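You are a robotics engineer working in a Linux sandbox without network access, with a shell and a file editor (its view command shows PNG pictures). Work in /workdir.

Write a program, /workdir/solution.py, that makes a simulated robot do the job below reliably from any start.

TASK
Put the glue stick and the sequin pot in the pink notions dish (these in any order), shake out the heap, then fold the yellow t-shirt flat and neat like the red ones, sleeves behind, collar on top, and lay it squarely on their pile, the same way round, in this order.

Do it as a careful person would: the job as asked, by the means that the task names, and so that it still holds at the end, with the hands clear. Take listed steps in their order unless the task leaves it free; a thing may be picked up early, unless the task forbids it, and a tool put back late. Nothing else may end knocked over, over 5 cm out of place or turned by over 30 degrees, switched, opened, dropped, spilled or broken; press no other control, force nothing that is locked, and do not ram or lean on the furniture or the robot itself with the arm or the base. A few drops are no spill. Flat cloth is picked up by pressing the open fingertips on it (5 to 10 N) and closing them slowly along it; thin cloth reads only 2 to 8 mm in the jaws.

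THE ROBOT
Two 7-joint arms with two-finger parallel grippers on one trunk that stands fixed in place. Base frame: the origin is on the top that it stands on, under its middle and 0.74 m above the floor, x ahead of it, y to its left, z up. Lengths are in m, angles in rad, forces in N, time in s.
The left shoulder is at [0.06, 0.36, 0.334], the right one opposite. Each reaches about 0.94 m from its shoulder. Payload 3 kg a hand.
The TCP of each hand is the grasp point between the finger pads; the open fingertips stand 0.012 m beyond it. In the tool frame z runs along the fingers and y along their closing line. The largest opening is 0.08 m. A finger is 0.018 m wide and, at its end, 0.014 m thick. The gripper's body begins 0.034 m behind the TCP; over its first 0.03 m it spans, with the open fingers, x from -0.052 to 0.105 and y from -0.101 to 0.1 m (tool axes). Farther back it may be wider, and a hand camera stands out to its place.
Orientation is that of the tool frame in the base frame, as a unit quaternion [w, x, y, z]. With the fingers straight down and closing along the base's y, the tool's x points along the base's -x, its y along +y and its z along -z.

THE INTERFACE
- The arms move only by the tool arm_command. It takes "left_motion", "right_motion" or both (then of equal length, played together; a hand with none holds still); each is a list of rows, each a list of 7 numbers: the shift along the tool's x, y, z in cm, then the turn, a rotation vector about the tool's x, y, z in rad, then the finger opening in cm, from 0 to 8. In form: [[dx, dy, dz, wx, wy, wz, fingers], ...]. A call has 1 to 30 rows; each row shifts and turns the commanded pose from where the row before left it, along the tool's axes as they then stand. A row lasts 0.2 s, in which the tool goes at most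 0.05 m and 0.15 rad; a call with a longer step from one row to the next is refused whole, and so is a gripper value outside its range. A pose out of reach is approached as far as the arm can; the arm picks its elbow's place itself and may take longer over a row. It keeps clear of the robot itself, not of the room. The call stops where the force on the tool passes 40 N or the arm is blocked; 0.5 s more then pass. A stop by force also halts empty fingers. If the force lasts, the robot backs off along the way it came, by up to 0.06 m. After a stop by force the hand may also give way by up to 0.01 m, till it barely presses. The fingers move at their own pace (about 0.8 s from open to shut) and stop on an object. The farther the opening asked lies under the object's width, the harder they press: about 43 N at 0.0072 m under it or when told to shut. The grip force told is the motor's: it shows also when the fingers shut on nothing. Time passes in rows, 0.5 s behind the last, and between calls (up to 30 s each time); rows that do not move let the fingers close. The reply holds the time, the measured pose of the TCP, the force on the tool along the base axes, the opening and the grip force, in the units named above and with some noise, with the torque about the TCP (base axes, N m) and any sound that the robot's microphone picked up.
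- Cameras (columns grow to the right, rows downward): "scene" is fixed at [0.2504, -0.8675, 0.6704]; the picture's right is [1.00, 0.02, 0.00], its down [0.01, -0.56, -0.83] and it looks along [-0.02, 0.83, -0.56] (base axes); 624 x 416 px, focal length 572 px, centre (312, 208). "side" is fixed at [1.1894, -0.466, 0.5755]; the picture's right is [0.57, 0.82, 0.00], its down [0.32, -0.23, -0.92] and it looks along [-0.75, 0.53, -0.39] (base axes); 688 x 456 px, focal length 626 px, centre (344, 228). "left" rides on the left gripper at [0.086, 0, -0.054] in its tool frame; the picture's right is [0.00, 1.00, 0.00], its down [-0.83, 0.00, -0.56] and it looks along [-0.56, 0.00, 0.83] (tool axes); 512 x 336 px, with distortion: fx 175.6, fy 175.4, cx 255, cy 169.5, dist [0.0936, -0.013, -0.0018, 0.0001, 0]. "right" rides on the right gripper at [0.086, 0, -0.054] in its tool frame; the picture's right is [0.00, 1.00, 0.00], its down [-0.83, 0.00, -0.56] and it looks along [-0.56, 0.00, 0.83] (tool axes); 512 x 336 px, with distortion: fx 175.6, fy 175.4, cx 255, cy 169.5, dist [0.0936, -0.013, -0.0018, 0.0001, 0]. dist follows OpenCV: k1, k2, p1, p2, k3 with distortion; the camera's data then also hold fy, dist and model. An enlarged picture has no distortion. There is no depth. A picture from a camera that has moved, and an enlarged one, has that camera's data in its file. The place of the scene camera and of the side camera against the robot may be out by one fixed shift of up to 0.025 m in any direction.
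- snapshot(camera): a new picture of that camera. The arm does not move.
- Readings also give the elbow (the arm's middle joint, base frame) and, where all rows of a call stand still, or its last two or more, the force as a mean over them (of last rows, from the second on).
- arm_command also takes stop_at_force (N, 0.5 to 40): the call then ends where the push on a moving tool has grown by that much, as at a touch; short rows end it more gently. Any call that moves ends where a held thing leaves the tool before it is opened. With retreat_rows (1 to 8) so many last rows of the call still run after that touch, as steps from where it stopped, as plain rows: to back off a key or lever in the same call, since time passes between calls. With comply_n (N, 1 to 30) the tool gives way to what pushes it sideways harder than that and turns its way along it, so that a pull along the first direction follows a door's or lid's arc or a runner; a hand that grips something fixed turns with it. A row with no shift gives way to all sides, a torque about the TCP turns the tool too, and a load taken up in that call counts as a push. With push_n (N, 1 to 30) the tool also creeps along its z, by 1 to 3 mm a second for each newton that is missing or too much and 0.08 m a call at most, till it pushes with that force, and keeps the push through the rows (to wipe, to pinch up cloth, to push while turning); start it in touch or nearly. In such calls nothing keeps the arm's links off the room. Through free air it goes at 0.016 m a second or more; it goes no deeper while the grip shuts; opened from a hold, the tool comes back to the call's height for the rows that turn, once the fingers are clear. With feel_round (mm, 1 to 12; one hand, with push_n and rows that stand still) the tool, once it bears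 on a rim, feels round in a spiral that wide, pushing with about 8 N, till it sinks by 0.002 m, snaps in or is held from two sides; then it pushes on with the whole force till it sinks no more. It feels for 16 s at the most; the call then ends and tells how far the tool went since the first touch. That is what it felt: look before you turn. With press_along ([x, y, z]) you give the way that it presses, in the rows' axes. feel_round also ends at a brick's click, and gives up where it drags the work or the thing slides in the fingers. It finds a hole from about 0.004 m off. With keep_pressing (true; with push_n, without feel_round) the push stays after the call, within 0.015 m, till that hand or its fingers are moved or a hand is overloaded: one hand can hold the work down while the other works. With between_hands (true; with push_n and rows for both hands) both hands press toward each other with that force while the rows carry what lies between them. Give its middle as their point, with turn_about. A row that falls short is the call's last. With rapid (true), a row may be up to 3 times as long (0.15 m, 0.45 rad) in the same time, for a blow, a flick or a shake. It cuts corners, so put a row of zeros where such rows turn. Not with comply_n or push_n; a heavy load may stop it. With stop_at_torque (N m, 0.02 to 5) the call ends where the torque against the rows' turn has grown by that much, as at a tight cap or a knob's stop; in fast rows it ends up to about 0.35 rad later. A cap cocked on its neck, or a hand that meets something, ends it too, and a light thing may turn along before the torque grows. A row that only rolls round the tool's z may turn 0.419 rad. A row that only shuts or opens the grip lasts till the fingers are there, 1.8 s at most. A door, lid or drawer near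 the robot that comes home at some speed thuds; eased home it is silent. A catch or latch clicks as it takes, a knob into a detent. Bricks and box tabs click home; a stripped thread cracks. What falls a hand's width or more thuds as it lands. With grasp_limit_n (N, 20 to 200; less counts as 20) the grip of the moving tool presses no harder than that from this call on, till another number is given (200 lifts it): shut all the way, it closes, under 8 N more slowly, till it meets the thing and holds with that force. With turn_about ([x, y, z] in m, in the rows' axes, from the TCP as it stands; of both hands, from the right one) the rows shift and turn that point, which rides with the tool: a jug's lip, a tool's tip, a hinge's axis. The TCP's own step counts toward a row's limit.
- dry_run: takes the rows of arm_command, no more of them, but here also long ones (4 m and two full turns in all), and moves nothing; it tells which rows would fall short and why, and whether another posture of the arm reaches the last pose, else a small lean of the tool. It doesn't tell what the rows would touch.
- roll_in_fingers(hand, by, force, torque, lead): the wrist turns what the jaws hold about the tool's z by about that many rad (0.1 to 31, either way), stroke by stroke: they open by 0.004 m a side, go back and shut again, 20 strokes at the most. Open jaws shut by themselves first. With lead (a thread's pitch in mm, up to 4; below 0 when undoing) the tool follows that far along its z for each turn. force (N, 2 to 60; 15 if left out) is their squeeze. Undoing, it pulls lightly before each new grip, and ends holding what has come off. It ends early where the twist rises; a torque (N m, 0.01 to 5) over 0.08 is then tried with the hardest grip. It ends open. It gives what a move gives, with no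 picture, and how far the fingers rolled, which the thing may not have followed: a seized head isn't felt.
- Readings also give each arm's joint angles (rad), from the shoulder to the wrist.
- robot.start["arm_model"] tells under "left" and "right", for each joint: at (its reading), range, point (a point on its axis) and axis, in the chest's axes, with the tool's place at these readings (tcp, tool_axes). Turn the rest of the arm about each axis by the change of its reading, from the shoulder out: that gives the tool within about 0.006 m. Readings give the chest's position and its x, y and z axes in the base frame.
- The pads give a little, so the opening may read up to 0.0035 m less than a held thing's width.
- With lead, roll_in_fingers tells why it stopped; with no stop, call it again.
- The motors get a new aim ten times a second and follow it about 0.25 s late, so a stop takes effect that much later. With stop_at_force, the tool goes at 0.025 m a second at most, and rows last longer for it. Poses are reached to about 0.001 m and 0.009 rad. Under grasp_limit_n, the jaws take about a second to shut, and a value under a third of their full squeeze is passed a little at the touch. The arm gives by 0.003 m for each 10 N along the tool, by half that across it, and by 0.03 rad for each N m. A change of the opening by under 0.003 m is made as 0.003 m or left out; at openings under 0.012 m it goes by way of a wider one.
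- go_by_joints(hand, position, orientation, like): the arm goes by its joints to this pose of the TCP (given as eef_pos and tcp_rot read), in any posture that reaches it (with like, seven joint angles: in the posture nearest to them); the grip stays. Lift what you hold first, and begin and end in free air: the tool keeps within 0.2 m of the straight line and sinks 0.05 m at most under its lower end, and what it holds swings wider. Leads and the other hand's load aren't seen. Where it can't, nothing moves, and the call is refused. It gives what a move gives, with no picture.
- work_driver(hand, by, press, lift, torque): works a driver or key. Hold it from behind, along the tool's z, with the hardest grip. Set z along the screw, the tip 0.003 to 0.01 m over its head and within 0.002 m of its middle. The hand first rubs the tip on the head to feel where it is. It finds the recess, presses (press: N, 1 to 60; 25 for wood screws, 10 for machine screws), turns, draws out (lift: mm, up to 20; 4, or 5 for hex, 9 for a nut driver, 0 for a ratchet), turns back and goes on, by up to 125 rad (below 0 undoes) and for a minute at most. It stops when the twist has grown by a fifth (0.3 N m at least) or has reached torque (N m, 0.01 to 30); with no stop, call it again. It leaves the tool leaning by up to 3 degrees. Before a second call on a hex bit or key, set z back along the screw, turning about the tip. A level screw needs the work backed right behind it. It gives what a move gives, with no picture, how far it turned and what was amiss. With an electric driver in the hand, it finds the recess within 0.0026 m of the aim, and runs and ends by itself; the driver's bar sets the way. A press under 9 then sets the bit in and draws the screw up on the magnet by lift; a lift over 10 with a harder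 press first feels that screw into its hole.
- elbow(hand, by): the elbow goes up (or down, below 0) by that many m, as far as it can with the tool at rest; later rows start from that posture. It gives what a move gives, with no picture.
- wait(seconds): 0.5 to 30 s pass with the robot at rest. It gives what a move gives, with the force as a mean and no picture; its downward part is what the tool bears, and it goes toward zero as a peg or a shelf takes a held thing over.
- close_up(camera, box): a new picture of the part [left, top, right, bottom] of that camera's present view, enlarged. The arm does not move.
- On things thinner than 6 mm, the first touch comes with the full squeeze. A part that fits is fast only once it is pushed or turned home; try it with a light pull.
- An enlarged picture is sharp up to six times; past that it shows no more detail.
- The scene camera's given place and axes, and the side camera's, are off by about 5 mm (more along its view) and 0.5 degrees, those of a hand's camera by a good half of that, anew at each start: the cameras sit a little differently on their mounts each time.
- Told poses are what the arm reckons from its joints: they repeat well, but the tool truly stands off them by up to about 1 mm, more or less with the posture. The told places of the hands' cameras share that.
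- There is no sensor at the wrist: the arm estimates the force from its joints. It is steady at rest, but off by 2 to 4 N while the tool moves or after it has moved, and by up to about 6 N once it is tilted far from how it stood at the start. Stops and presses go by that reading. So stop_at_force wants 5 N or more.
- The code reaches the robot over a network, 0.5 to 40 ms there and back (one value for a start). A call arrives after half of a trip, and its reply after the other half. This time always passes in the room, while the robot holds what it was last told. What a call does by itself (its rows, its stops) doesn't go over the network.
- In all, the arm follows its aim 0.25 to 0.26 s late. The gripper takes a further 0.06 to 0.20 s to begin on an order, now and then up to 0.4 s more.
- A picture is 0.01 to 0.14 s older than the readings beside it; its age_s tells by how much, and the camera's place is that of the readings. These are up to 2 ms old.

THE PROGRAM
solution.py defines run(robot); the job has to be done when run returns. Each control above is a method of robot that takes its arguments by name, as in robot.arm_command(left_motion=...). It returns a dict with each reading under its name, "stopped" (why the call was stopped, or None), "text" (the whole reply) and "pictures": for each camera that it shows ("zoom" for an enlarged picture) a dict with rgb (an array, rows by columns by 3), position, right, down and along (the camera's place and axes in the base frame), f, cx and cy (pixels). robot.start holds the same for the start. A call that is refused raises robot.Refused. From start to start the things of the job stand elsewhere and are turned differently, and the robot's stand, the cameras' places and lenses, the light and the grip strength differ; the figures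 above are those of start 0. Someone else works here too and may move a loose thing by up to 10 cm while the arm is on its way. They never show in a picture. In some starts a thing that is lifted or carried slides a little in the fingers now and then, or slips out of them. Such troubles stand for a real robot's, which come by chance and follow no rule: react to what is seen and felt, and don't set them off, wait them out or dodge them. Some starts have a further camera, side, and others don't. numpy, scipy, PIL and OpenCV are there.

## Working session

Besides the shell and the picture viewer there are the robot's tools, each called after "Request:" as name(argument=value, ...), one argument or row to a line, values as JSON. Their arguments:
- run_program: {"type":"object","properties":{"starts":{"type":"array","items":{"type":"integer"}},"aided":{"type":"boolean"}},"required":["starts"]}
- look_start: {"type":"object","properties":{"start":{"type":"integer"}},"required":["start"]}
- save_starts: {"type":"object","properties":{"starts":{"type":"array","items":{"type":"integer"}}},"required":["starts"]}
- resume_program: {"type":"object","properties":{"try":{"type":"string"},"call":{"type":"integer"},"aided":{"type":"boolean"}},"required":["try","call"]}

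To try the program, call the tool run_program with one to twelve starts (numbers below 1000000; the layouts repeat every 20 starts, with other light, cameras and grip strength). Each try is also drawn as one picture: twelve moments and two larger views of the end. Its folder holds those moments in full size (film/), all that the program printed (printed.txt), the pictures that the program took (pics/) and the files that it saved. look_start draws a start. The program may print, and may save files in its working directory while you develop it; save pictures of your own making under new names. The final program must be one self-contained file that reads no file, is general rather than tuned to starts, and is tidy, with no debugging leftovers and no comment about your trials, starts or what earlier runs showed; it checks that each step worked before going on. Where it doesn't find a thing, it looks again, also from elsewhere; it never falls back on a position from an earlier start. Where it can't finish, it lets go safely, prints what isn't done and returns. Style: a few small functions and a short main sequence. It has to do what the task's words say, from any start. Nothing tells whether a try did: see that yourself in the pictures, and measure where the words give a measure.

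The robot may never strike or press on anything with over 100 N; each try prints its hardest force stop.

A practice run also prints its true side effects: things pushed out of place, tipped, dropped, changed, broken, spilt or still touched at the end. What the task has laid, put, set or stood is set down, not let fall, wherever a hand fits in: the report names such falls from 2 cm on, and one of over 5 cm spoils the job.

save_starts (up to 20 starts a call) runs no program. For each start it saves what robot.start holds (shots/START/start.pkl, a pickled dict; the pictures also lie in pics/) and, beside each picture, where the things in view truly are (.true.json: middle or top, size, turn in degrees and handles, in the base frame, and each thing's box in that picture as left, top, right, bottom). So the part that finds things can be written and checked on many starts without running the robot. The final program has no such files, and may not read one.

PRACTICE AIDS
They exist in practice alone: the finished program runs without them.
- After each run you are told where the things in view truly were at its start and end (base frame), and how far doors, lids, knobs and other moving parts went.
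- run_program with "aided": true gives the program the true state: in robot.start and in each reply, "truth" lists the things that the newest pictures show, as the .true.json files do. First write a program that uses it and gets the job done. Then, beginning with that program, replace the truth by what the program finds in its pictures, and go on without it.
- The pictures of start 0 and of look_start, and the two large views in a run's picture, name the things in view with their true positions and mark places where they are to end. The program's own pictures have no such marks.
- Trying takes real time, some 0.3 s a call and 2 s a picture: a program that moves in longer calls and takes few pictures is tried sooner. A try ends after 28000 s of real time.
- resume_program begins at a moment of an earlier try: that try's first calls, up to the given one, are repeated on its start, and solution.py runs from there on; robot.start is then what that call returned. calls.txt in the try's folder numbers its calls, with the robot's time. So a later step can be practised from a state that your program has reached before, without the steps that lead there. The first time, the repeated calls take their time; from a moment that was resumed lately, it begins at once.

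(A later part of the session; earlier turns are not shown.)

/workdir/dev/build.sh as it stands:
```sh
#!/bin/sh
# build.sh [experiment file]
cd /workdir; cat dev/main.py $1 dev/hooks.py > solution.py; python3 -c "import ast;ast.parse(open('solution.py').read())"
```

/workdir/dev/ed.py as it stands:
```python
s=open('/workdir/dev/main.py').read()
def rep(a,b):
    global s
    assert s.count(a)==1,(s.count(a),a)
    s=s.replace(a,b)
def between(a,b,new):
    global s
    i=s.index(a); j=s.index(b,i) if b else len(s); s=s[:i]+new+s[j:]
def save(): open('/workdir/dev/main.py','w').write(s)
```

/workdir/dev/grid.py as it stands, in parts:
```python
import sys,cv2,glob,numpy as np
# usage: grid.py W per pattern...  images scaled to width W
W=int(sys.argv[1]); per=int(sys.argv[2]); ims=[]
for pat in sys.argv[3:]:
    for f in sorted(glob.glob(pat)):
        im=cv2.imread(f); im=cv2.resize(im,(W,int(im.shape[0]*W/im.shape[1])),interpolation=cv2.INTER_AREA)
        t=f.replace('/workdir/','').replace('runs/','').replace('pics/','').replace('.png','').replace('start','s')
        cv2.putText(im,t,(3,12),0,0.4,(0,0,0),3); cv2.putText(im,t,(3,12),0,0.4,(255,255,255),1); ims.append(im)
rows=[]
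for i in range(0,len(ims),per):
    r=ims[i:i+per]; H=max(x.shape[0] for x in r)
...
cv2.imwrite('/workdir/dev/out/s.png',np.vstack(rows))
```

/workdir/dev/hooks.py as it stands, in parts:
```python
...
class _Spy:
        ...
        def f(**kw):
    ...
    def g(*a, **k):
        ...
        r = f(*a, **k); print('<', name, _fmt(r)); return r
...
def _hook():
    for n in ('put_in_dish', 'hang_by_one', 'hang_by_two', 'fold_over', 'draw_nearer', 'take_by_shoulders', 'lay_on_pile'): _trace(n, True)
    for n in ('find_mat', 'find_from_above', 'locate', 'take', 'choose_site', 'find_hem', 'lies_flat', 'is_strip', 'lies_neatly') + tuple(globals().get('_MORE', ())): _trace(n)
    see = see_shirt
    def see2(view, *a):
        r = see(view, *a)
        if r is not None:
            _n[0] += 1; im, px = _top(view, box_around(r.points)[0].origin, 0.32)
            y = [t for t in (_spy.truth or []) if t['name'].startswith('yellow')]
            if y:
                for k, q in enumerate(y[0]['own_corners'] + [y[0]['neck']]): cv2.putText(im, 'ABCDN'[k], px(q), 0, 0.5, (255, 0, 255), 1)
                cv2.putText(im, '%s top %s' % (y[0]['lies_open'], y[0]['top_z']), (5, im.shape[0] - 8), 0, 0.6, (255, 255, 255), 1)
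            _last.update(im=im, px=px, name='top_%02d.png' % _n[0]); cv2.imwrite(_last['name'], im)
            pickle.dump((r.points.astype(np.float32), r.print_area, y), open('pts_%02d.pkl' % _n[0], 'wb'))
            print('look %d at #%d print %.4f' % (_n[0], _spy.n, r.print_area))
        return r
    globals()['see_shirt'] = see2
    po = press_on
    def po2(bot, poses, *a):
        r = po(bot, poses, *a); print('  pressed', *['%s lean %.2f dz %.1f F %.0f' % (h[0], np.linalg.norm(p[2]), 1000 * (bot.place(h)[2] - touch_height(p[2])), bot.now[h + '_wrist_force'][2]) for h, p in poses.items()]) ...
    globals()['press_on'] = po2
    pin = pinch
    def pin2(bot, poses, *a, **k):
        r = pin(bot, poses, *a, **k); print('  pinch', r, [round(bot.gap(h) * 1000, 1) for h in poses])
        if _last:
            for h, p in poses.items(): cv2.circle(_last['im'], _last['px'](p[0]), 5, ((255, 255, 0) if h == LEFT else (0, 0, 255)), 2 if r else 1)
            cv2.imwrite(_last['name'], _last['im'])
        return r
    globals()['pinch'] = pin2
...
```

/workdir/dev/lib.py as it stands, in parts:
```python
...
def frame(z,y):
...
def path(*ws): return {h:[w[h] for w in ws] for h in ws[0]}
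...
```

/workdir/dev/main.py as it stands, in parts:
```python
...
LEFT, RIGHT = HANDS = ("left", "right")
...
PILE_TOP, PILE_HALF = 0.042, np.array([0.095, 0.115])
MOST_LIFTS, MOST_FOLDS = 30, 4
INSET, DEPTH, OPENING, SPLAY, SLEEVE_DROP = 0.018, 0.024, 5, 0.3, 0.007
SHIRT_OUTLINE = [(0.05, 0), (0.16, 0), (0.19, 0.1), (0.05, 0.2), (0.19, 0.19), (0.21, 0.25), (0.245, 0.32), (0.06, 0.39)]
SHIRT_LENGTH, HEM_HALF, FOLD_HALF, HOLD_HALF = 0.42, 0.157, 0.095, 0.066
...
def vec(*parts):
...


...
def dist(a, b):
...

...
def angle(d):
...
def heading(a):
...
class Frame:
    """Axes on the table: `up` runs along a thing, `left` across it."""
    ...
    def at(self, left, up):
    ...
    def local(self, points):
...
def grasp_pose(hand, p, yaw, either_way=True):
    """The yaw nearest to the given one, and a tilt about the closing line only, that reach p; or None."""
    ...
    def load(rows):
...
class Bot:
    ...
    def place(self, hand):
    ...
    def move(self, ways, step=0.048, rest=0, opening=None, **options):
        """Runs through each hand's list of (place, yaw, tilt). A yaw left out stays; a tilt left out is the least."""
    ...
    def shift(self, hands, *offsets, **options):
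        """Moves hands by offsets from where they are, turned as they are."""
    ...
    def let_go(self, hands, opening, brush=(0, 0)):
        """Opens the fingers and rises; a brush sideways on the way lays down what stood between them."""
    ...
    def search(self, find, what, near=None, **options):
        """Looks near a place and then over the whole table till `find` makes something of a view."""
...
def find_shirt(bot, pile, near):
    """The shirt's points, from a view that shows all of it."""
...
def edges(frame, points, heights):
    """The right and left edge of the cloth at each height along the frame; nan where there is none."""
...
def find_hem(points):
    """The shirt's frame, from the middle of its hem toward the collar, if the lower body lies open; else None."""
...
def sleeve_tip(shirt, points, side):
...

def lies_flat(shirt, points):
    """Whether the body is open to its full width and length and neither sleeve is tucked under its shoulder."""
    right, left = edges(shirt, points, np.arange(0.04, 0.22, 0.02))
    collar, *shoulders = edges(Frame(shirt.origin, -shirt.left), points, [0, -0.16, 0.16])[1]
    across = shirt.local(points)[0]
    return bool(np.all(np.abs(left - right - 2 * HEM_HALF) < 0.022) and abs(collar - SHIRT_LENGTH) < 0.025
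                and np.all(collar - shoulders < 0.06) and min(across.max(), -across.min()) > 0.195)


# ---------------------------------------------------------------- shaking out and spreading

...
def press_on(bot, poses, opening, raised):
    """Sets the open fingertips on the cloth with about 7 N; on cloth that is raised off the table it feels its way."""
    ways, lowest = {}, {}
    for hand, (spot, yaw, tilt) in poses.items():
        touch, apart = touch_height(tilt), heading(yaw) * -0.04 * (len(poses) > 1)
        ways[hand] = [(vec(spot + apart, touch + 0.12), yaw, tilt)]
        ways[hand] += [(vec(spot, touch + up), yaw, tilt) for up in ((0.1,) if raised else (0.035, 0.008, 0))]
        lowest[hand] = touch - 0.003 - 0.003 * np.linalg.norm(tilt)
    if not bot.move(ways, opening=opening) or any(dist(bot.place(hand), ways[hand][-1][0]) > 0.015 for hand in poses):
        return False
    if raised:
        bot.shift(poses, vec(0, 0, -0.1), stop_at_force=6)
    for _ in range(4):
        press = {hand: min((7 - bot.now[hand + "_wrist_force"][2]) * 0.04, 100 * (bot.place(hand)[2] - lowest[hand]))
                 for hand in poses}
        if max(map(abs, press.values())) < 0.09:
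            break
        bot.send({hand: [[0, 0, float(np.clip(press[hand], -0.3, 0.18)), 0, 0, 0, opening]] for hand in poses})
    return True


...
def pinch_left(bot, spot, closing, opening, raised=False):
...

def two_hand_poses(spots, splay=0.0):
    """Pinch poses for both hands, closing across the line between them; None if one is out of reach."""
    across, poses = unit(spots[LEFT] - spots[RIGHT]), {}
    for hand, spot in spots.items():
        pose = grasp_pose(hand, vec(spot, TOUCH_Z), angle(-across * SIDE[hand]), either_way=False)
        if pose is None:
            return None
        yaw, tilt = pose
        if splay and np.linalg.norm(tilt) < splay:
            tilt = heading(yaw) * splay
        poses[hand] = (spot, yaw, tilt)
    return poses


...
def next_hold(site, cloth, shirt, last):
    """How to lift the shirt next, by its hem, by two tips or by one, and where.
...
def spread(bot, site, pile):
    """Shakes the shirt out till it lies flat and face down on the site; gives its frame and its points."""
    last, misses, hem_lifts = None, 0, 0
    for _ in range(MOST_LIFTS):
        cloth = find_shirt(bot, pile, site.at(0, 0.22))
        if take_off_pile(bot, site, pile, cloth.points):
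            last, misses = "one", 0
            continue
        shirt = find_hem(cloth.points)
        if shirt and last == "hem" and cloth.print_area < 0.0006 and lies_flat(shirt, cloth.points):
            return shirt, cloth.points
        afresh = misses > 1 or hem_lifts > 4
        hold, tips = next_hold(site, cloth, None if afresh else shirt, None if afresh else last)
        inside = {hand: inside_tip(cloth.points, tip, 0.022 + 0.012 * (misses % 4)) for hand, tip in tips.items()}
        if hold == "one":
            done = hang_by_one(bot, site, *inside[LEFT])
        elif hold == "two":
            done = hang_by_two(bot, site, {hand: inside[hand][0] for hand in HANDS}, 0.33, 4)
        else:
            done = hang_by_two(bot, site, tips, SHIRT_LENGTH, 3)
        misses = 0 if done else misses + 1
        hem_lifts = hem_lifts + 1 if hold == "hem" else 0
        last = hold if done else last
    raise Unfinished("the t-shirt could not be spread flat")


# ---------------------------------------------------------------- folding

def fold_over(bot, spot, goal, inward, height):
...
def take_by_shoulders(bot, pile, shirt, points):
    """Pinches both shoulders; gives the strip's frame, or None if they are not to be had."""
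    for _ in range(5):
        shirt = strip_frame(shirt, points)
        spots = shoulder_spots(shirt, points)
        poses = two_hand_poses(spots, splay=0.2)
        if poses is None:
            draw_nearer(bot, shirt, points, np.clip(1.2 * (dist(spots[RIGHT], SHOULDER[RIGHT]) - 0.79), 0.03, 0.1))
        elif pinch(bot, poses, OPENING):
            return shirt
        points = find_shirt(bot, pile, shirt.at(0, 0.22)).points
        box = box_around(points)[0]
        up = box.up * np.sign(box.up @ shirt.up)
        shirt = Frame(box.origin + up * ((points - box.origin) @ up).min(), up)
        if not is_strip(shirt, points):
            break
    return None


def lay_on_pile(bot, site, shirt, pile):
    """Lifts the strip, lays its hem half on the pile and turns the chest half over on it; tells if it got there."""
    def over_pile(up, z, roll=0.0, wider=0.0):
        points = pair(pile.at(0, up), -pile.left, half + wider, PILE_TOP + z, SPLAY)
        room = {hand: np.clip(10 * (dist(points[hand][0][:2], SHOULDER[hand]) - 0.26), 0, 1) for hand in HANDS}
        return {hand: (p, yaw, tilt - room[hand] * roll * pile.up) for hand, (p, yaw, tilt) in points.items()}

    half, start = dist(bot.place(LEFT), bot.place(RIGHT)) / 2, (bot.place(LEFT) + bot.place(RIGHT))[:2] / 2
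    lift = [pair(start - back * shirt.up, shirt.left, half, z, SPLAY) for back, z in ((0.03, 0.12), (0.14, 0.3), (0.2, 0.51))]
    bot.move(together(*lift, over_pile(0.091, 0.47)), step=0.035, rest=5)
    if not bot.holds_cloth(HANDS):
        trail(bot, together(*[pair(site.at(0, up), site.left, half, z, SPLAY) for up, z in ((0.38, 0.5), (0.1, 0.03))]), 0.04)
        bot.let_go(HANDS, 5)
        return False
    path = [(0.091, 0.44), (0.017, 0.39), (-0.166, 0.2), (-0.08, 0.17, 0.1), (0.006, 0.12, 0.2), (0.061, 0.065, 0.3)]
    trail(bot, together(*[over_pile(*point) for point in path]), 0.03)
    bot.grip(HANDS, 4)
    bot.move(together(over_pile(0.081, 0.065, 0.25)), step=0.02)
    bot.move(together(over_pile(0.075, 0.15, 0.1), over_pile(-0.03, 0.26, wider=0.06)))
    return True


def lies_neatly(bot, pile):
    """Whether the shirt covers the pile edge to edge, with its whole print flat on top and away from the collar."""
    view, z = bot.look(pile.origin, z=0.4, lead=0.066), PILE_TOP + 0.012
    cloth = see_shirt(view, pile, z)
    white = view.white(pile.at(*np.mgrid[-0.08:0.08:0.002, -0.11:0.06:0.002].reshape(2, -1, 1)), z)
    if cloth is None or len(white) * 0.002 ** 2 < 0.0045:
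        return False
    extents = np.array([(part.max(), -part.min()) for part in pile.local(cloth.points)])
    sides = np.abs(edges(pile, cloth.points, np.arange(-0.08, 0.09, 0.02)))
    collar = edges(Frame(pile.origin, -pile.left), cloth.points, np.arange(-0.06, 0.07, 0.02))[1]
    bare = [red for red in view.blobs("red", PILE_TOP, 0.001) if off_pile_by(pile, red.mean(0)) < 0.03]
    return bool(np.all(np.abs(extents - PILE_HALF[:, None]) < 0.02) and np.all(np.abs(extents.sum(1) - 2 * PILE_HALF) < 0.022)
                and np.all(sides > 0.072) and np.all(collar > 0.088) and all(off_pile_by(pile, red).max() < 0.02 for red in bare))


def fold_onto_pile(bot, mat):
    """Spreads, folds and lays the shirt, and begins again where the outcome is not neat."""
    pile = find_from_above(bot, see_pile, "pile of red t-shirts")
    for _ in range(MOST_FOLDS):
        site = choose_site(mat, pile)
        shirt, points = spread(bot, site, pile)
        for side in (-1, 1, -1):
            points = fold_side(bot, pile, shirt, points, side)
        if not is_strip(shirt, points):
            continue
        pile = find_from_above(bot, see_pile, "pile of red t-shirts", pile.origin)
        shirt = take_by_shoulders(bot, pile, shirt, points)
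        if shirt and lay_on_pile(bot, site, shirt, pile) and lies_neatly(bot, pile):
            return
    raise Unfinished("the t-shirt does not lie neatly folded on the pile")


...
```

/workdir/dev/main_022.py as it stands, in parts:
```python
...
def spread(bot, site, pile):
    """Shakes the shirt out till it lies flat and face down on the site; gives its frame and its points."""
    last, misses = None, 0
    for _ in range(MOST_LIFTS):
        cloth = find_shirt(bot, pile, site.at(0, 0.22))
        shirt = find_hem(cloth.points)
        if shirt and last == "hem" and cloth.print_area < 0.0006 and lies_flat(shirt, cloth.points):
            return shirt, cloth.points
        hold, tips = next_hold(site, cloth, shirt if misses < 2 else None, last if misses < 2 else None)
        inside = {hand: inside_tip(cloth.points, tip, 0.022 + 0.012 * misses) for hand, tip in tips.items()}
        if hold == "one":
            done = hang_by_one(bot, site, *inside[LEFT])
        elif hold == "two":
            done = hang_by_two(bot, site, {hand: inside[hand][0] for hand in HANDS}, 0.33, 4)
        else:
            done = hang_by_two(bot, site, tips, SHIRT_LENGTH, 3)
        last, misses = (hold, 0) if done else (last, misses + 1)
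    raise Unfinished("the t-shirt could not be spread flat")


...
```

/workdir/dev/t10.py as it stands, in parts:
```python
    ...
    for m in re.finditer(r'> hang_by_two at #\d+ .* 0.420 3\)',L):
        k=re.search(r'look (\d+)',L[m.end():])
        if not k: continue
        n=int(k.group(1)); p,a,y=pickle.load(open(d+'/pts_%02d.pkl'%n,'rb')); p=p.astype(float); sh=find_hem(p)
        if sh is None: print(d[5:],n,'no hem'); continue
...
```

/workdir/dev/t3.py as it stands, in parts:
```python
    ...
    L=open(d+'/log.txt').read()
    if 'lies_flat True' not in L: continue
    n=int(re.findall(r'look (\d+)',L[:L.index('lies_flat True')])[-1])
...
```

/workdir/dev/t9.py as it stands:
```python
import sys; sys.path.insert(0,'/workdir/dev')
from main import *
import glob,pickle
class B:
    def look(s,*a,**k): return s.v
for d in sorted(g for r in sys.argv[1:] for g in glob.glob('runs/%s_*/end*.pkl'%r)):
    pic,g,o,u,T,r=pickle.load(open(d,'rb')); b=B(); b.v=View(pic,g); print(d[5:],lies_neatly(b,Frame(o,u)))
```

View /workdir/dev/out/s.png

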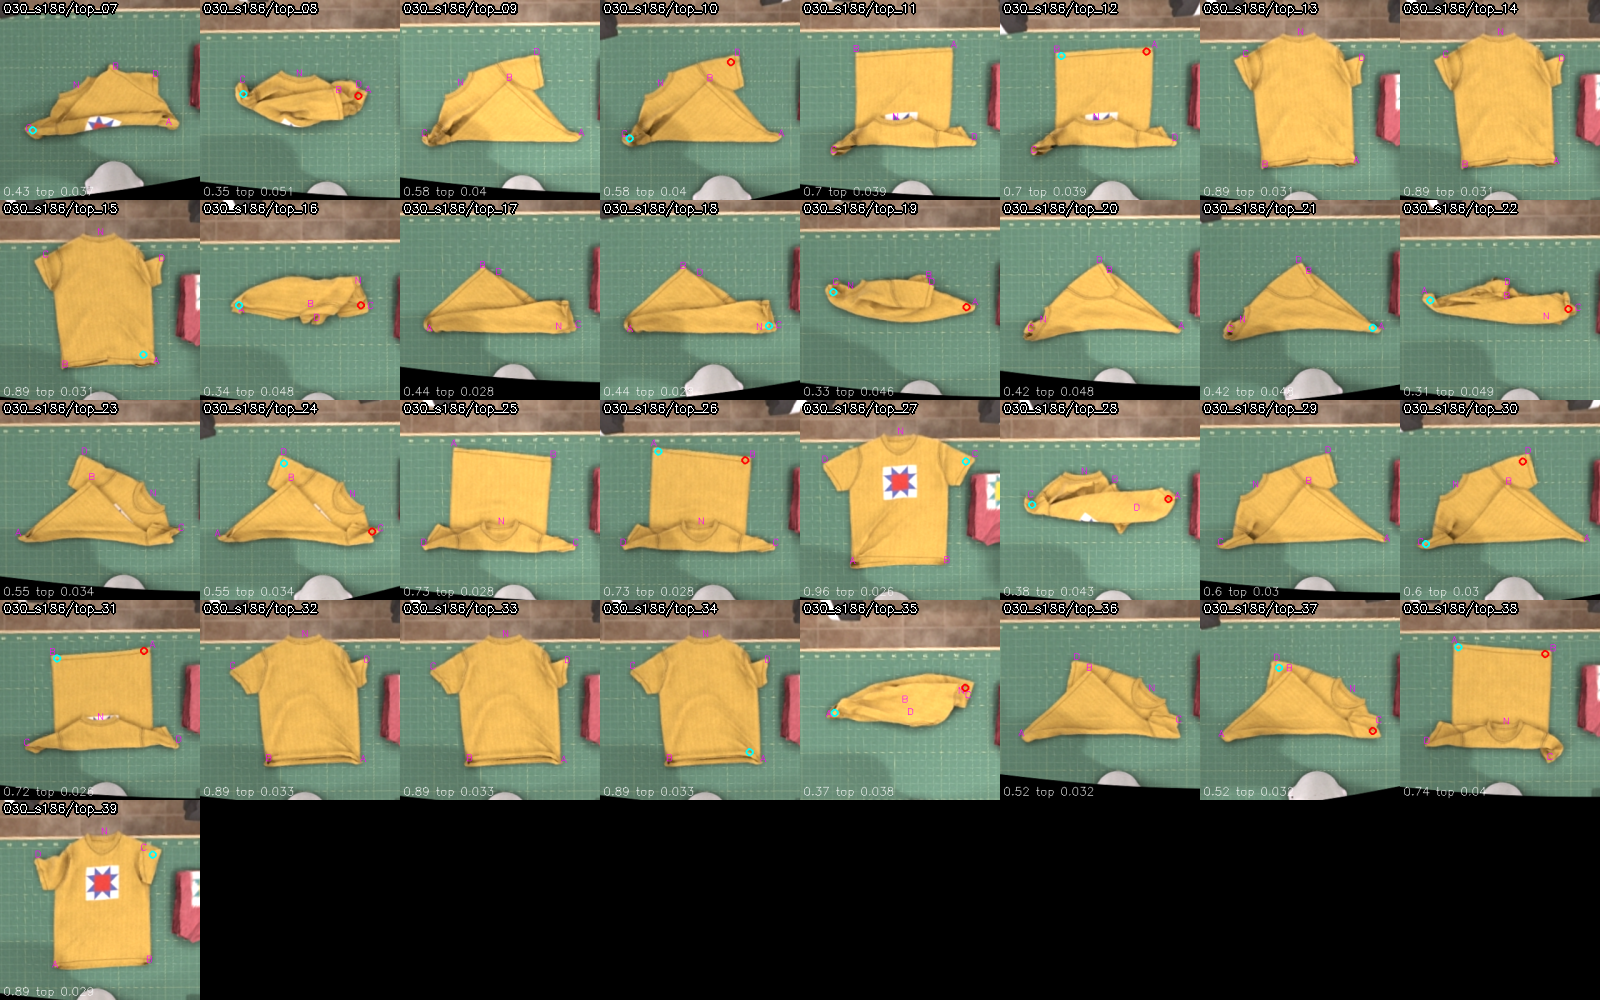

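```bash
cd /workdir && cat > dev/t12.py <<'EOF'
import sys,glob,re,numpy as np
R=[]
for d in sorted(glob.glob('runs/%s_*'%sys.argv[1])):
    L=open(d+'/log.txt').read().split('\n')
    for i,l in enumerate(L):
        if l.startswith('  pressed'):
            hs=re.findall(r'(\w) lean (\S+) dz (\S+) F (\S+)',l); nxt=L[i+1]; stop=L[i+2] if 'passed its limit' in L[i+2] else ''
            for h,lean,dz,F in hs:
                if float(dz)>15: continue
                m=re.search(r' %s \[([^]]*)\] g(\S+) F\[([^]]*)\]'%h,nxt)
                if not m: continue
                R.append((h,float(lean),float(dz),float(F),float(m.group(2)),('left hand' if h=='l' else 'right hand') in stop,d[-3:],m.group(1),nxt.split()[0]))
for h in 'lr':
  for lo,hi in ((0,0.05),(0.05,0.25),(0.25,0.45),(0.45,0.7),(0.7,1.2)):
    S=[r for r in R if r[0]==h and lo<=r[1]<hi]
    if S: print(h,lo,hi,len(S),'dz',np.percentile([r[2] for r in S],[0,10,50,90,100]).round(1),'F',np.percentile([r[3] for r in S],[0,10,50,90,100]).round(),'empty',sum(r[4]<0.7 for r in S),'stops',sum(r[5] for r in S))
for r in R:
    if r[5] or r[4]<0.7: print(r)
print('lean>0.15, left:',sorted((r[1],r[2],r[3],r[4]) for r in R if r[0]=='l' and r[1]>0.22))
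EOF
python3 dev/t12.py 030; grep -H -B1 "^  !" runs/030_start19[08]/log.txt runs/030_start186/log.txt | grep -B1 "out of reach" | sed 's/, /,/g; s/runs.030_start//; s/.log.txt//' | cut -c1-190
```

```text
l 0 0.05 279 dz [-3.5 -2.7 -2.2 -0.3  3.3] F [-2.  1.  4.  7.  9.] empty 1 stops 0
l 0.05 0.25 32 dz [-4.2 -3.1 -1.4 -0.9 -0.6] F [-1.  2.  6.  7.  8.] empty 0 stops 0
l 0.25 0.45 9 dz [-3.9 -3.5 -3.1 -2.8 -2.6] F [-2. -0.  5.  9. 15.] empty 0 stops 2
l 0.45 0.7 3 dz [-3.2 -3.2 -3.2 -3.  -2.9] F [ 7.  8. 13. 15. 16.] empty 0 stops 3
r 0 0.05 147 dz [-3.3 -2.7 -2.3 -1.   3.6] F [-1.  1.  3.  6.  8.] empty 0 stops 0
r 0.05 0.25 20 dz [-3.1 -2.8 -1.8 -1.3 -0.7] F [-2.  2.  5.  7.  8.] empty 0 stops 0
r 0.25 0.45 6 dz [-2.7 -2.6 -1.6 -0.9 -0.8] F [4. 5. 6. 6. 6.] empty 0 stops 0
r 0.45 0.7 1 dz [-2. -2. -2. -2. -2.] F [3. 3. 3. 3. 3.] empty 0 stops 0
('l', 0.3, -3.2, 8.0, 4.6, True, '183', '0.3, 0.192, 0.016', '#97')
('l', 0.42, -3.1, 15.0, 16.4, True, '186', '0.249, 0.216, 0.017', '#197')
('l', 0.0, -2.3, 2.0, 0.0, False, '187', '0.346, 0.151, 0.015', '#462')
('l', 0.56, -3.2, 16.0, 2.7, True, '198', '0.216, 0.467, 0.017', '#157')
('l', 0.55, -2.9, 7.0, 2.3, True, '198', '0.217, 0.471, 0.018', '#453')
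('l', 0.54, -3.2, 13.0, 2.3, True, '198', '0.218, 0.478, 0.018', '#464')
lean>0.15, left: [(0.23, -2.8, 4.0, 2.3), (0.24, -4.2, -1.0, 3.6), (0.24, -3.4, -1.0, 4.6), (0.24, -2.0, 8.0, 4.9), (0.25, -3.2, 6.0, 2.7), (0.29, -3.4, 0.0, 3.4), (0.29, -3.0, 1.0, 4.2), (0.3, -3.2, 8.0, 4.6), (0.41, -3.9, -2.0, 4.2), (0.41, -2.9, 5.0, 2.3), (0.41, -2.8, -0.0, 2.3), (0.42, -3.1, 15.0, 16.4), (0.42, -2.6, 8.0, 4.2), (0.54, -3.2, 13.0, 2.3), (0.55, -2.9, 7.0, 2.3), (0.56, -3.2, 16.0, 2.7)]
190-   #570 n6 t1174 l [0.292,0.009,0.123] g39.8 F[-1,-3,0] q[0.3,0.1,0.7,2.7,1.5,0.4,-2.7] r [0.2,-0.11,0.15] g40.1 F[1,0,-1] q[1.1,-0.3,-0.0,2.9,-0.1,0.7,0.2]
190:  ! #570 left hand out of reach,approached as far as the arm can: row 1 (row 1: the arm would meet the other arm; short by 0.027 m and 0.052 rad)
--
198-   #324 n22 t621 l [0.468,0.555,0.096] g39.9 F[0,-1,-2] q[0.2,0.2,-0.6,2.5,0.3,0.4,-2.9] r [0.195,0.22,0.118] g39.9 F[-2,-1,-1] q[0.8,0.5,0.6,2.0,-0.4,0.7,0.7]
198:  ! #324 right hand out of reach,approached as far as the arm can: row 19 (row 19: the arm would meet the robot's body; short by 0.025 m and 0.0 rad)
--
198-   #333 n22 t640 l [0.454,0.561,0.095] g39.9 F[0,0,0] q[0.2,0.2,-0.7,2.6,0.4,0.4,-3.0] r [0.201,0.228,0.119] g39.9 F[0,-1,-1] q[0.8,0.5,0.5,2.0,-0.4,0.7,0.7]
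198:  ! #333 right hand out of reach,approached as far as the arm can: row 19 (row 19: the arm would meet the robot's body; short by 0.028 m and 0.0 rad)
--
198-   #493 n6 t970 l [0.31,0.09,0.125] g39.5 F[-1,0,0] q[2.1,-0.6,-1.7,2.8,-1.7,0.3,0.2] r [0.285,-0.055,0.149] g40.3 F[0,-1,-4] q[0.8,-0.1,0.1,2.8,-0.3,0.4,-0.1]
198:  ! #493 left hand out of reach,approached as far as the arm can: row 1 (row 1: the arm would meet the robot's body; short by 0.024 m and 0.035 rad)
--
198-   #496 n9 t976 l [0.311,0.09,0.125] g79.4 F[0,0,-1] q[2.1,-0.6,-1.7,2.8,-1.7,0.3,0.2]
198:  ! #496 left hand out of reach,approached as far as the arm can: row 1 (row 1: the arm would meet the robot's body; short by 0.035 m and 0.0 rad)
--
186-   #183 n18 t367 r [0.222,0.166,0.172] g80.0 F[2,0,1] q[0.7,0.3,0.6,2.2,-0.2,0.7,-0.1]
186:  ! #183 right hand out of reach,approached as far as the arm can: row 3 (row 3: the arm would meet the other arm; short by 0.012 m and 0.017 rad)
--
186-   #301 n18 t617 r [0.217,0.193,0.149] g80.0 F[0,-1,0] q[0.5,0.5,0.8,2.1,-0.5,0.8,0.1]
186:  ! #301 right hand out of reach,approached as far as the arm can: row 2 (row 2: the arm would meet the other arm; short by 0.011 m and 0.0 rad)
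```

```bash
cd /workdir && grep -h -B4 "^> lay_on_pile" runs/030*/log.txt | grep "pressed\|pinch" | paste - - | cut -c1-110; python3 - <<'EOF'
import sys,re,glob,pickle; sys.path.insert(0,'/workdir/dev')
from main import *
np.set_printoptions(linewidth=220)
ims=[]
for d in sorted(glob.glob('runs/030_*')):
    L=open(d+'/log.txt').read()
    for m in re.finditer('lies_flat True',L):
        n=int(re.findall(r'look (\d+)',L[:m.start()])[-1]); e=re.search('is_strip (\w+)',L[m.end():]); k=int(re.findall(r'look (\d+)',L[:m.end()+e.start()])[-1])
        sh=find_hem(pickle.load(open(d+'/pts_%02d.pkl'%n,'rb'))[0].astype(float)); p=pickle.load(open(d+'/pts_%02d.pkl'%k,'rb'))[0].astype(float)
        r,l=edges(sh,p,[0.03,0.1,0.17,0.21,0.25,0.29,0.33,0.37]); f=lambda v:np.nan_to_num(np.round(v*1000)).astype(int)
        print(d[-3:],n,k,e.group(1),f(r),f(l),f(l-r))
EOF
```

```text
  pressed l lean 0.20 dz -1.2 F 6 r lean 0.20 dz -1.3 F 8	  pinch True [4.0, 3.6]
  pressed l lean 0.20 dz -1.1 F 6 r lean 0.20 dz -0.9 F 6	  pinch True [4.0, 3.2]
  pressed l lean 0.20 dz -0.9 F 5 r lean 0.20 dz -2.2 F 5	  pinch True [6.6, 5.2]
  pressed l lean 0.20 dz -1.5 F 7 r lean 0.20 dz -1.8 F 7	  pinch True [6.6, 4.1]
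  pressed l lean 0.20 dz -0.6 F 6 r lean 0.31 dz -1.6 F 6	  pinch True [3.8, 4.0]
  pressed l lean 0.20 dz -1.4 F 6 r lean 0.44 dz -1.6 F 6	  pinch True [3.8, 4.2]
  pressed l lean 0.20 dz -1.0 F 6 r lean 0.20 dz -2.3 F 4	  pinch True [4.1, 4.4]
  pressed l lean 0.20 dz -1.3 F 7 r lean 0.20 dz -2.6 F 6	  pinch True [4.4, 4.8]
  pressed l lean 0.20 dz -1.4 F 6 r lean 0.20 dz -1.4 F 4	  pinch True [4.7, 4.5]
  pressed l lean 0.20 dz -0.9 F 5 r lean 0.20 dz -1.3 F 6	  pinch True [6.2, 4.4]
  pressed l lean 0.20 dz -1.3 F 5 r lean 0.20 dz -0.7 F 5	  pinch True [4.3, 5.2]
  pressed l lean 0.20 dz -2.2 F 6 r lean 0.20 dz -1.6 F 8	  pinch True [4.3, 4.2]
  pressed l lean 0.20 dz -1.2 F 7 r lean 0.20 dz -1.9 F 5	  pinch True [4.9, 4.2]
  pressed l lean 0.20 dz -0.7 F 7 r lean 0.20 dz -1.5 F 5	  pinch True [7.2, 3.2]
  pressed l lean 0.20 dz -1.2 F 5 r lean 0.20 dz -1.8 F 6	  pinch True [4.3, 8.2]
  pressed l lean 0.20 dz -1.0 F 7 r lean 0.20 dz -1.3 F 4	  pinch True [4.4, 4.4]
  pressed l lean 0.20 dz -1.0 F 6 r lean 0.20 dz -1.5 F 5	  pinch True [4.0, 3.5]
  pressed l lean 0.20 dz -0.7 F 6 r lean 0.28 dz -0.8 F 6	  pinch True [4.6, 3.4]
  pressed l lean 0.20 dz -1.7 F 6 r lean 0.32 dz -1.0 F 6	  pinch True [3.8, 3.4]
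180 7 11 True [ -94  -97  -96  -96  -96 -101 -105 -102] [79 78 80 82 83 83 83 83] [173 174 176 178 179 184 188 185]
180 31 35 True [-91 -93 -94 -94 -93 -94 -97 -98] [ 99 104 102 100  97  93  89  83] [190 197 195 193 190 188 186 181]
181 7 11 True [-87 -89 -91 -91 -90 -92 -96 -96] [80 80 85 86 87 87 88 87] [167 169 176 176 177 179 184 183]
181 30 34 False [ -99 -101  -99  -95  -89  -84  -77  -70] [88 89 89 90 89 88 86 87] [187 190 188 185 178 172 163 158]
182 19 23 True [-88 -91 -93 -92 -91 -92 -93 -95] [71 75 78 79 82 87 91 91] [159 167 171 171 174 179 184 186]
182 43 48 False [-88 -95 -92 -91 -88 -84 -80 -75] [ 93 100 100  93  88  84  78  74] [181 195 192 185 175 168 158 148]
183 9 13 True [ -89  -89  -91  -92  -93  -95  -98 -100] [71 75 79 81 81 82 83 87] [160 164 170 173 173 177 182 188]
183 26 30 True [-95 -94 -95 -91 -88 -86 -84 -85] [89 90 90 90 92 93 94 96] [184 184 185 181 180 178 179 181]
184 10 14 True [-84 -83 -84 -85 -86 -88 -91 -89] [90 93 94 94 94 95 98 99] [174 176 178 179 181 183 188 188]
184 42 46 True [-77 -85 -86 -87 -86 -86 -88 -89] [101 105 107 107 106 104 101  98] [178 190 193 194 192 190 189 187]
187 7 11 True [-83 -84 -81 -81 -79 -83 -89 -92] [96 98 97 97 97 95 95 97] [179 181 178 178 176 178 184 189]
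187 39 44 True [-80 -83 -87 -87 -85 -85 -86 -85] [99 95 89 88 86 86 87 87] [179 178 176 175 170 172 173 172]
189 7 11 True [-75 -77 -82 -83 -83 -84 -86 -87] [94 91 91 90 92 92 91 93] [169 168 173 173 175 176 177 180]
189 27 31 True [-89 -91 -93 -93 -92 -94 -94 -91] [86 89 87 87 86 83 83 83] [176 180 180 180 178 178 177 174]
190 10 14 True [-94 -94 -93 -93 -92 -92 -94 -96] [94 95 96 95 95 96 98 99] [189 189 188 188 187 188 192 194]
190 45 49 True [ -93  -93  -91  -91  -90  -95 -101 -102] [83 83 87 88 87 88 89 92] [177 177 179 179 177 183 190 194]
196 10 14 False [-93 -87 -84 -81 -79 -77 -76 -74] [95 96 93 89 88 86 86 83] [188 183 177 171 167 164 161 156]
196 20 24 True [-93 -91 -92 -92 -92 -94 -97 -96] [82 85 88 88 89 91 90 96] [176 177 179 181 181 184 186 192]
197 7 11 True [-83 -83 -84 -82 -83 -87 -94 -97] [88 91 93 93 96 96 95 99] [171 174 177 175 178 183 189 196]
197 27 31 True [-92 -93 -90 -89 -88 -88 -90 -90] [86 89 88 88 88 87 90 91] [178 182 178 177 176 175 180 181]
198 7 11 True [ -85  -90  -93  -93  -95  -97 -101 -107] [87 88 89 87 87 90 90 90] [172 178 182 180 182 187 191 197]
198 39 44 True [ -86  -87  -92  -91  -91  -91  -99 -100] [72 74 79 78 80 81 83 88] [158 161 171 169 171 171 182 188]<stdin>:8: SyntaxWarning: invalid escape sequence '\w'
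```

```bash
cd /workdir && python3 dev/grid.py 290 5 'runs/030_start181/top_3[0-4].png' 'runs/030_start182/top_4[3-5].png' 'runs/030_start182/top_4[78].png' 'runs/030_start196/top_1[0-4].png' 'runs/030_start187/top_39.png' 'runs/030_start187/top_4[1-4].png'
```

```text
(no output)
```

View /workdir/dev/out/s.png

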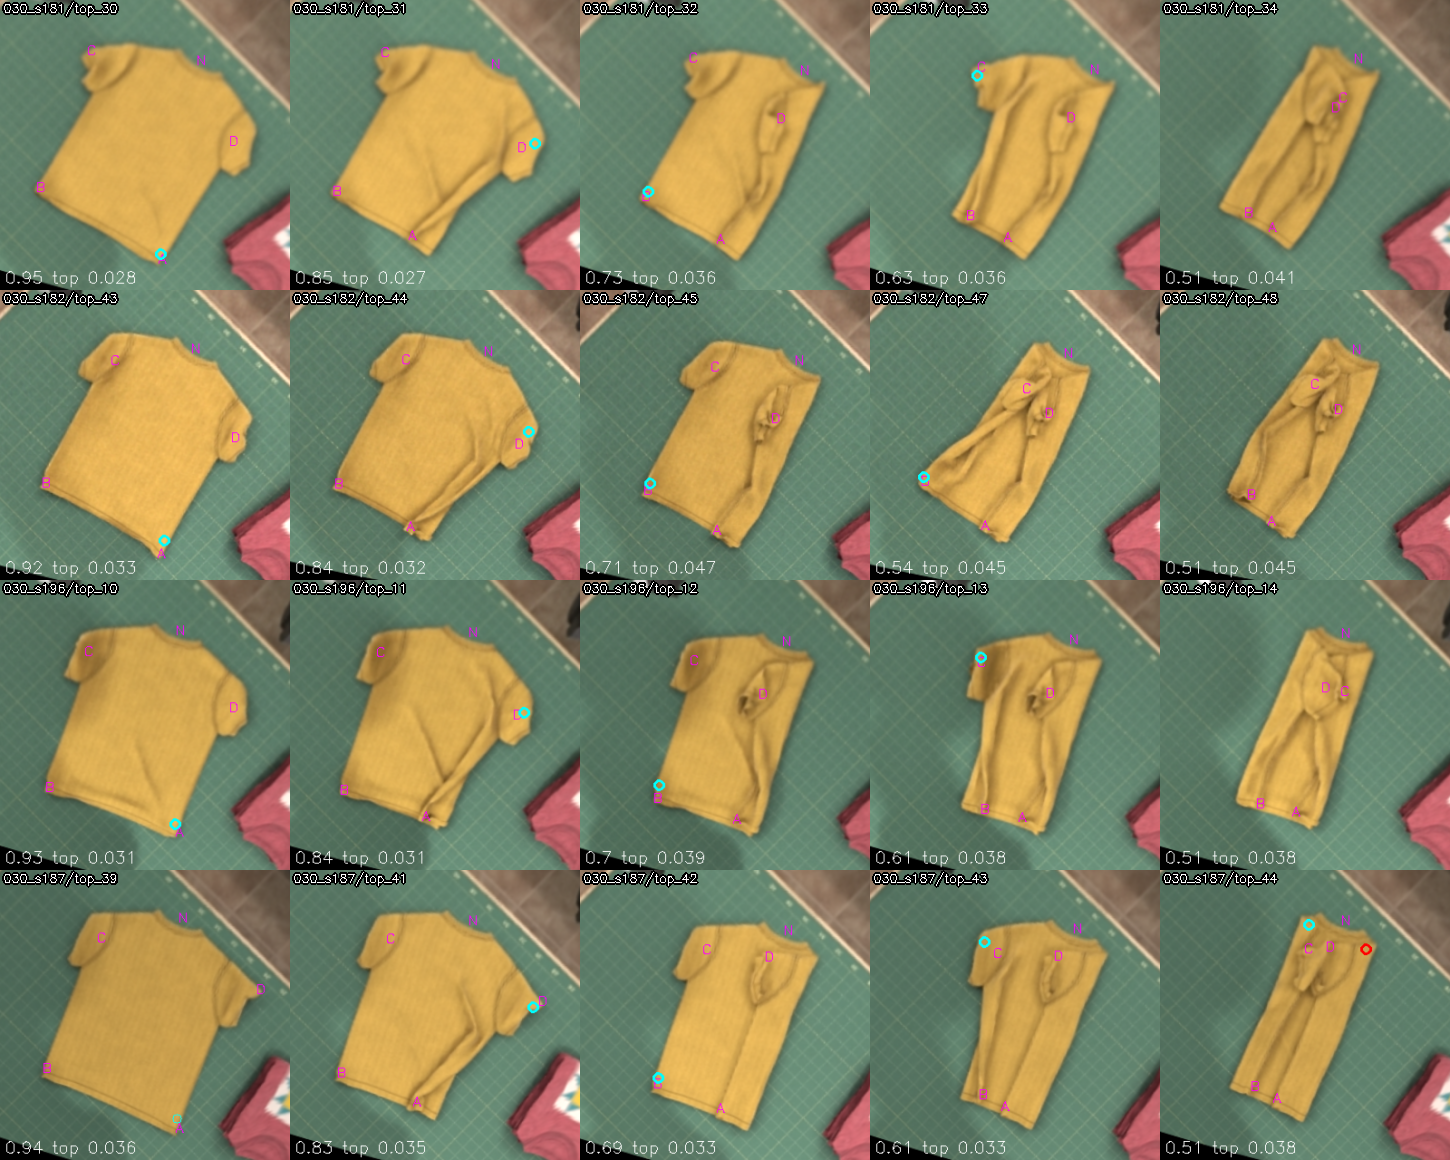

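```bash
cd /workdir && L=""; for s in 180 181 184 187 189 196 198 183; do c=side; [ -f runs/030_start$s/end1_side.png ] || c=scene; L="$L runs/030_start$s/end1_$c.png runs/030_start$s/end2_$c.png"; done; python3 dev/grid.py 400 4 $L
```

```text
(no output)
```

View /workdir/dev/out/s.png

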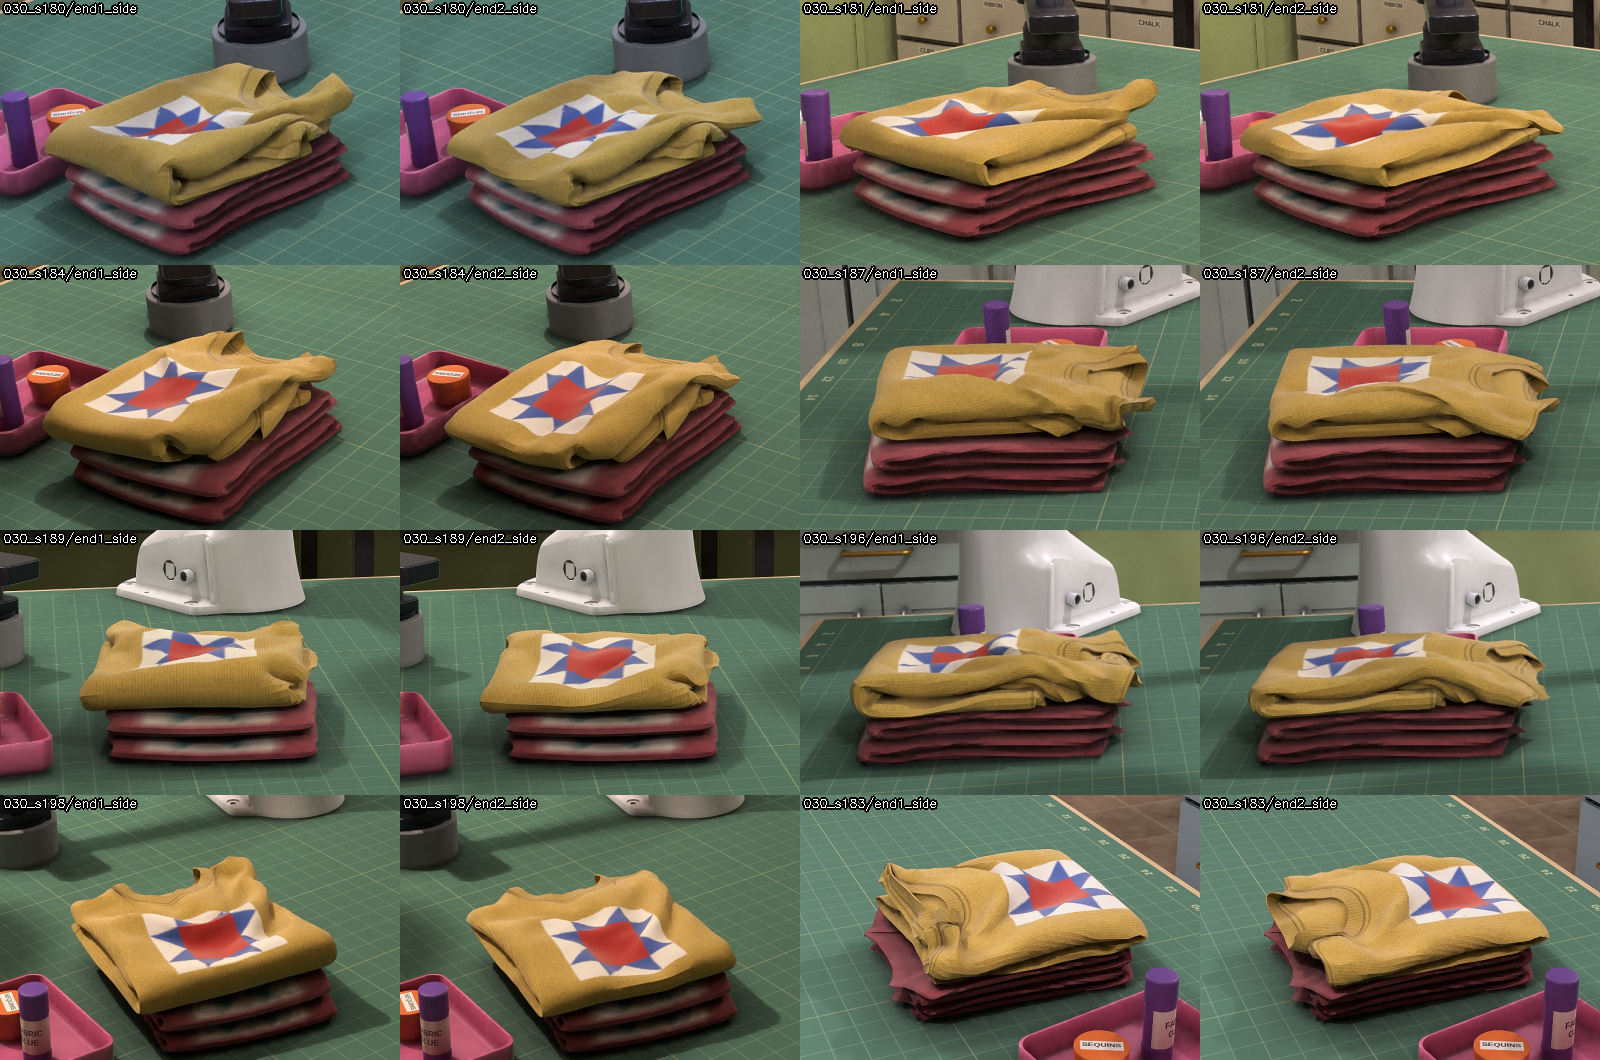

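```bash
cd /workdir && cat > /tmp/e.py <<'EOF'
import sys; sys.path.insert(0,'dev')
from ed import rep, between, save
between('def lies_flat','# ---------------------------------------------------------------- shaking','''def upper_edge(frame, points, places):
    """How far up the cloth reaches at each place across the frame; nan where there is none."""
    return edges(Frame(frame.origin, -frame.left), points, np.negative(places))[1]


def lies_flat(shirt, points):
    """Whether the body is open to its full width and length and both sleeves show."""
    right, left = edges(shirt, points, np.arange(0.04, 0.22, 0.02))
    across, collar = shirt.local(points)[0], upper_edge(shirt, points, [0])[0]
    return bool(np.all(np.abs(left - right - 2 * HEM_HALF) < 0.022) and abs(collar - SHIRT_LENGTH) < 0.025
                and min(across.max(), -across.min()) > 0.177)


''')
rep('''        misses = 0 if done else misses + 1
        hem_lifts = hem_lifts + 1 if hold == "hem" else 0
        last = hold if done else last
''','''        misses = 0 if done and not hold == last == "hem" else misses + 1
        last = hold if done else last
''')
rep('''    last, misses, hem_lifts = None, 0, 0
''','''    last, misses = None, 0
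''')
rep('''        afresh = misses > 1 or hem_lifts > 4
        hold, tips = next_hold(site, cloth, None if afresh else shirt, None if afresh else last)
''','''        hold, tips = next_hold(site, cloth, shirt, last) if misses < 2 else next_hold(site, cloth, None, None)
''')
rep('''# ---------------------------------------------------------------- folding
''','''def draw_out_sleeves(bot, pile, shirt, points):
    """Draws out any sleeve that lies tucked under its shoulder; gives the shirt's frame and its points."""
    for side in (1, -1, 1, -1):
        collar, shoulder = upper_edge(shirt, points, [0, side * 0.16])
        if collar - shoulder < 0.06:
            continue
        spot, goal = sleeve_tip(shirt, points, side) - 0.01 * side * shirt.left - 0.018 * shirt.up, shirt.at(side * 0.224, 0.32)
        if pinch_left(bot, spot, shirt.up, 3):
            bot.move({LEFT: [(vec(spot, 0.03),), (vec(goal, 0.03),), (vec(goal, 0.02),)]}, step=0.02)
            bot.let_go([LEFT], 3)
        points = find_shirt(bot, pile, shirt.at(0, 0.22)).points
        shirt = find_hem(points) or shirt
    return shirt, points


# ---------------------------------------------------------------- folding
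''')
rep('''        shirt, points = spread(bot, site, pile)
''','''        shirt, points = draw_out_sleeves(bot, pile, *spread(bot, site, pile))
''')
rep('lowest[hand] = touch - 0.003 - 0.003 * np.linalg.norm(tilt)','lowest[hand] = touch - 0.003 + 0.002 * np.linalg.norm(tilt)')
rep('''def two_hand_poses(spots, splay=0.0):''','''def two_hand_poses(spots, leans=None):''')
rep('''        if splay and np.linalg.norm(tilt) < splay:
            tilt = heading(yaw) * splay
''','''        if leans and np.linalg.norm(tilt) < leans[hand]:
            tilt = heading(yaw) * leans[hand]
''')
rep('two_hand_poses(spots, splay=0.2)','two_hand_poses(spots, LEANS_AT_PINCH)')
rep('INSET, DEPTH, OPENING, SPLAY, SLEEVE_DROP = 0.018, 0.024, 5, 0.3, 0.007','INSET, DEPTH, OPENING, SPLAY, SLEEVE_DROP = 0.018, 0.024, 5, 0.3, 0.007\nLEANS_AT_PINCH, STRETCH = {LEFT: 0.35, RIGHT: 0.0}, 0.0')
rep('''dist(bot.place(LEFT), bot.place(RIGHT)) / 2, (bot.place(LEFT)''','''dist(bot.place(LEFT), bot.place(RIGHT)) / 2 + STRETCH, (bot.place(LEFT)''')
rep('''def lies_neatly(bot, pile):''','''def pat_down(bot, pile):
    """Presses the folded shirt flat with the open fingertips, from its fold to its shoulders."""
    for up in (-0.092, 0.02, 0.095):
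        for left in (0.03, -0.03):
            spot = pile.at(left, up)
            pose = grasp_pose(LEFT, vec(spot, PILE_TOP + 0.02), angle(pile.up))
            if pose and press_on(bot, {LEFT: (spot, *pose)}, 8, raised=True):
                bot.shift([LEFT], vec(0, 0, 0.07))


def lies_neatly(bot, pile):''')
rep('''edges(Frame(pile.origin, -pile.left), cloth.points, np.arange(-0.06, 0.07, 0.02))[1]''','''upper_edge(pile, cloth.points, np.arange(-0.06, 0.07, 0.02))''')
save()
EOF
python3 /tmp/e.py; sed -i "s/'draw_nearer', 'take_by/'draw_nearer', 'draw_out_sleeves', 'take_by/" dev/hooks.py; cat > dev/x1.py <<'EOF'

import os
_st = int(os.getcwd().split('start')[-1])
LEANS_AT_PINCH, STRETCH = [({LEFT: 0.35, RIGHT: 0.0}, 0.0), ({LEFT: 0.45, RIGHT: 0.15}, 0.0), ({LEFT: 0.35, RIGHT: 0.0}, 0.004)][_st // 20 % 3]
MOST_FOLDS = 1
def _AFTER(ln):
    def f(bot, pile):
        ln(bot, pile); pat_down(bot, pile); ln(bot, pile)
        return True
    return f
EOF
sh dev/build.sh dev/x1.py; python3 - <<'EOF'
import sys,pickle; sys.path.insert(0,'/workdir/dev')
from main import *
for f in ('029_start136/pts_09','029_start159/pts_10','030_start186/pts_13','029_start120/pts_07'):
    p=pickle.load(open('runs/%s.pkl'%f,'rb'))[0].astype(float); sh=find_hem(p); print(lies_flat(sh,p),upper_edge(sh,p,[0,0.16,-0.16]))
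EOF
python3 dev/t9.py 029 | tr '\n' ' '
```

```text
True [0.42641591 0.36406285 0.35143594]
True [0.42301619 0.33310207 0.37700955]
True [0.40951348 0.36896069 0.31989485]
True [0.43113674 0.37970662 0.39021201]
029_start120/end1.pkl True 029_start128/end1.pkl True 029_start133/end1.pkl True 029_start136/end1.pkl False 029_start152/end1.pkl False 029_start154/end1.pkl False 029_start157/end1.pkl False 029_start159/end1.pkl False 029_start164/end1.pkl True 029_start165/end1.pkl False 029_start171/end1.pkl False 029_start175/end1.pkl False 
```

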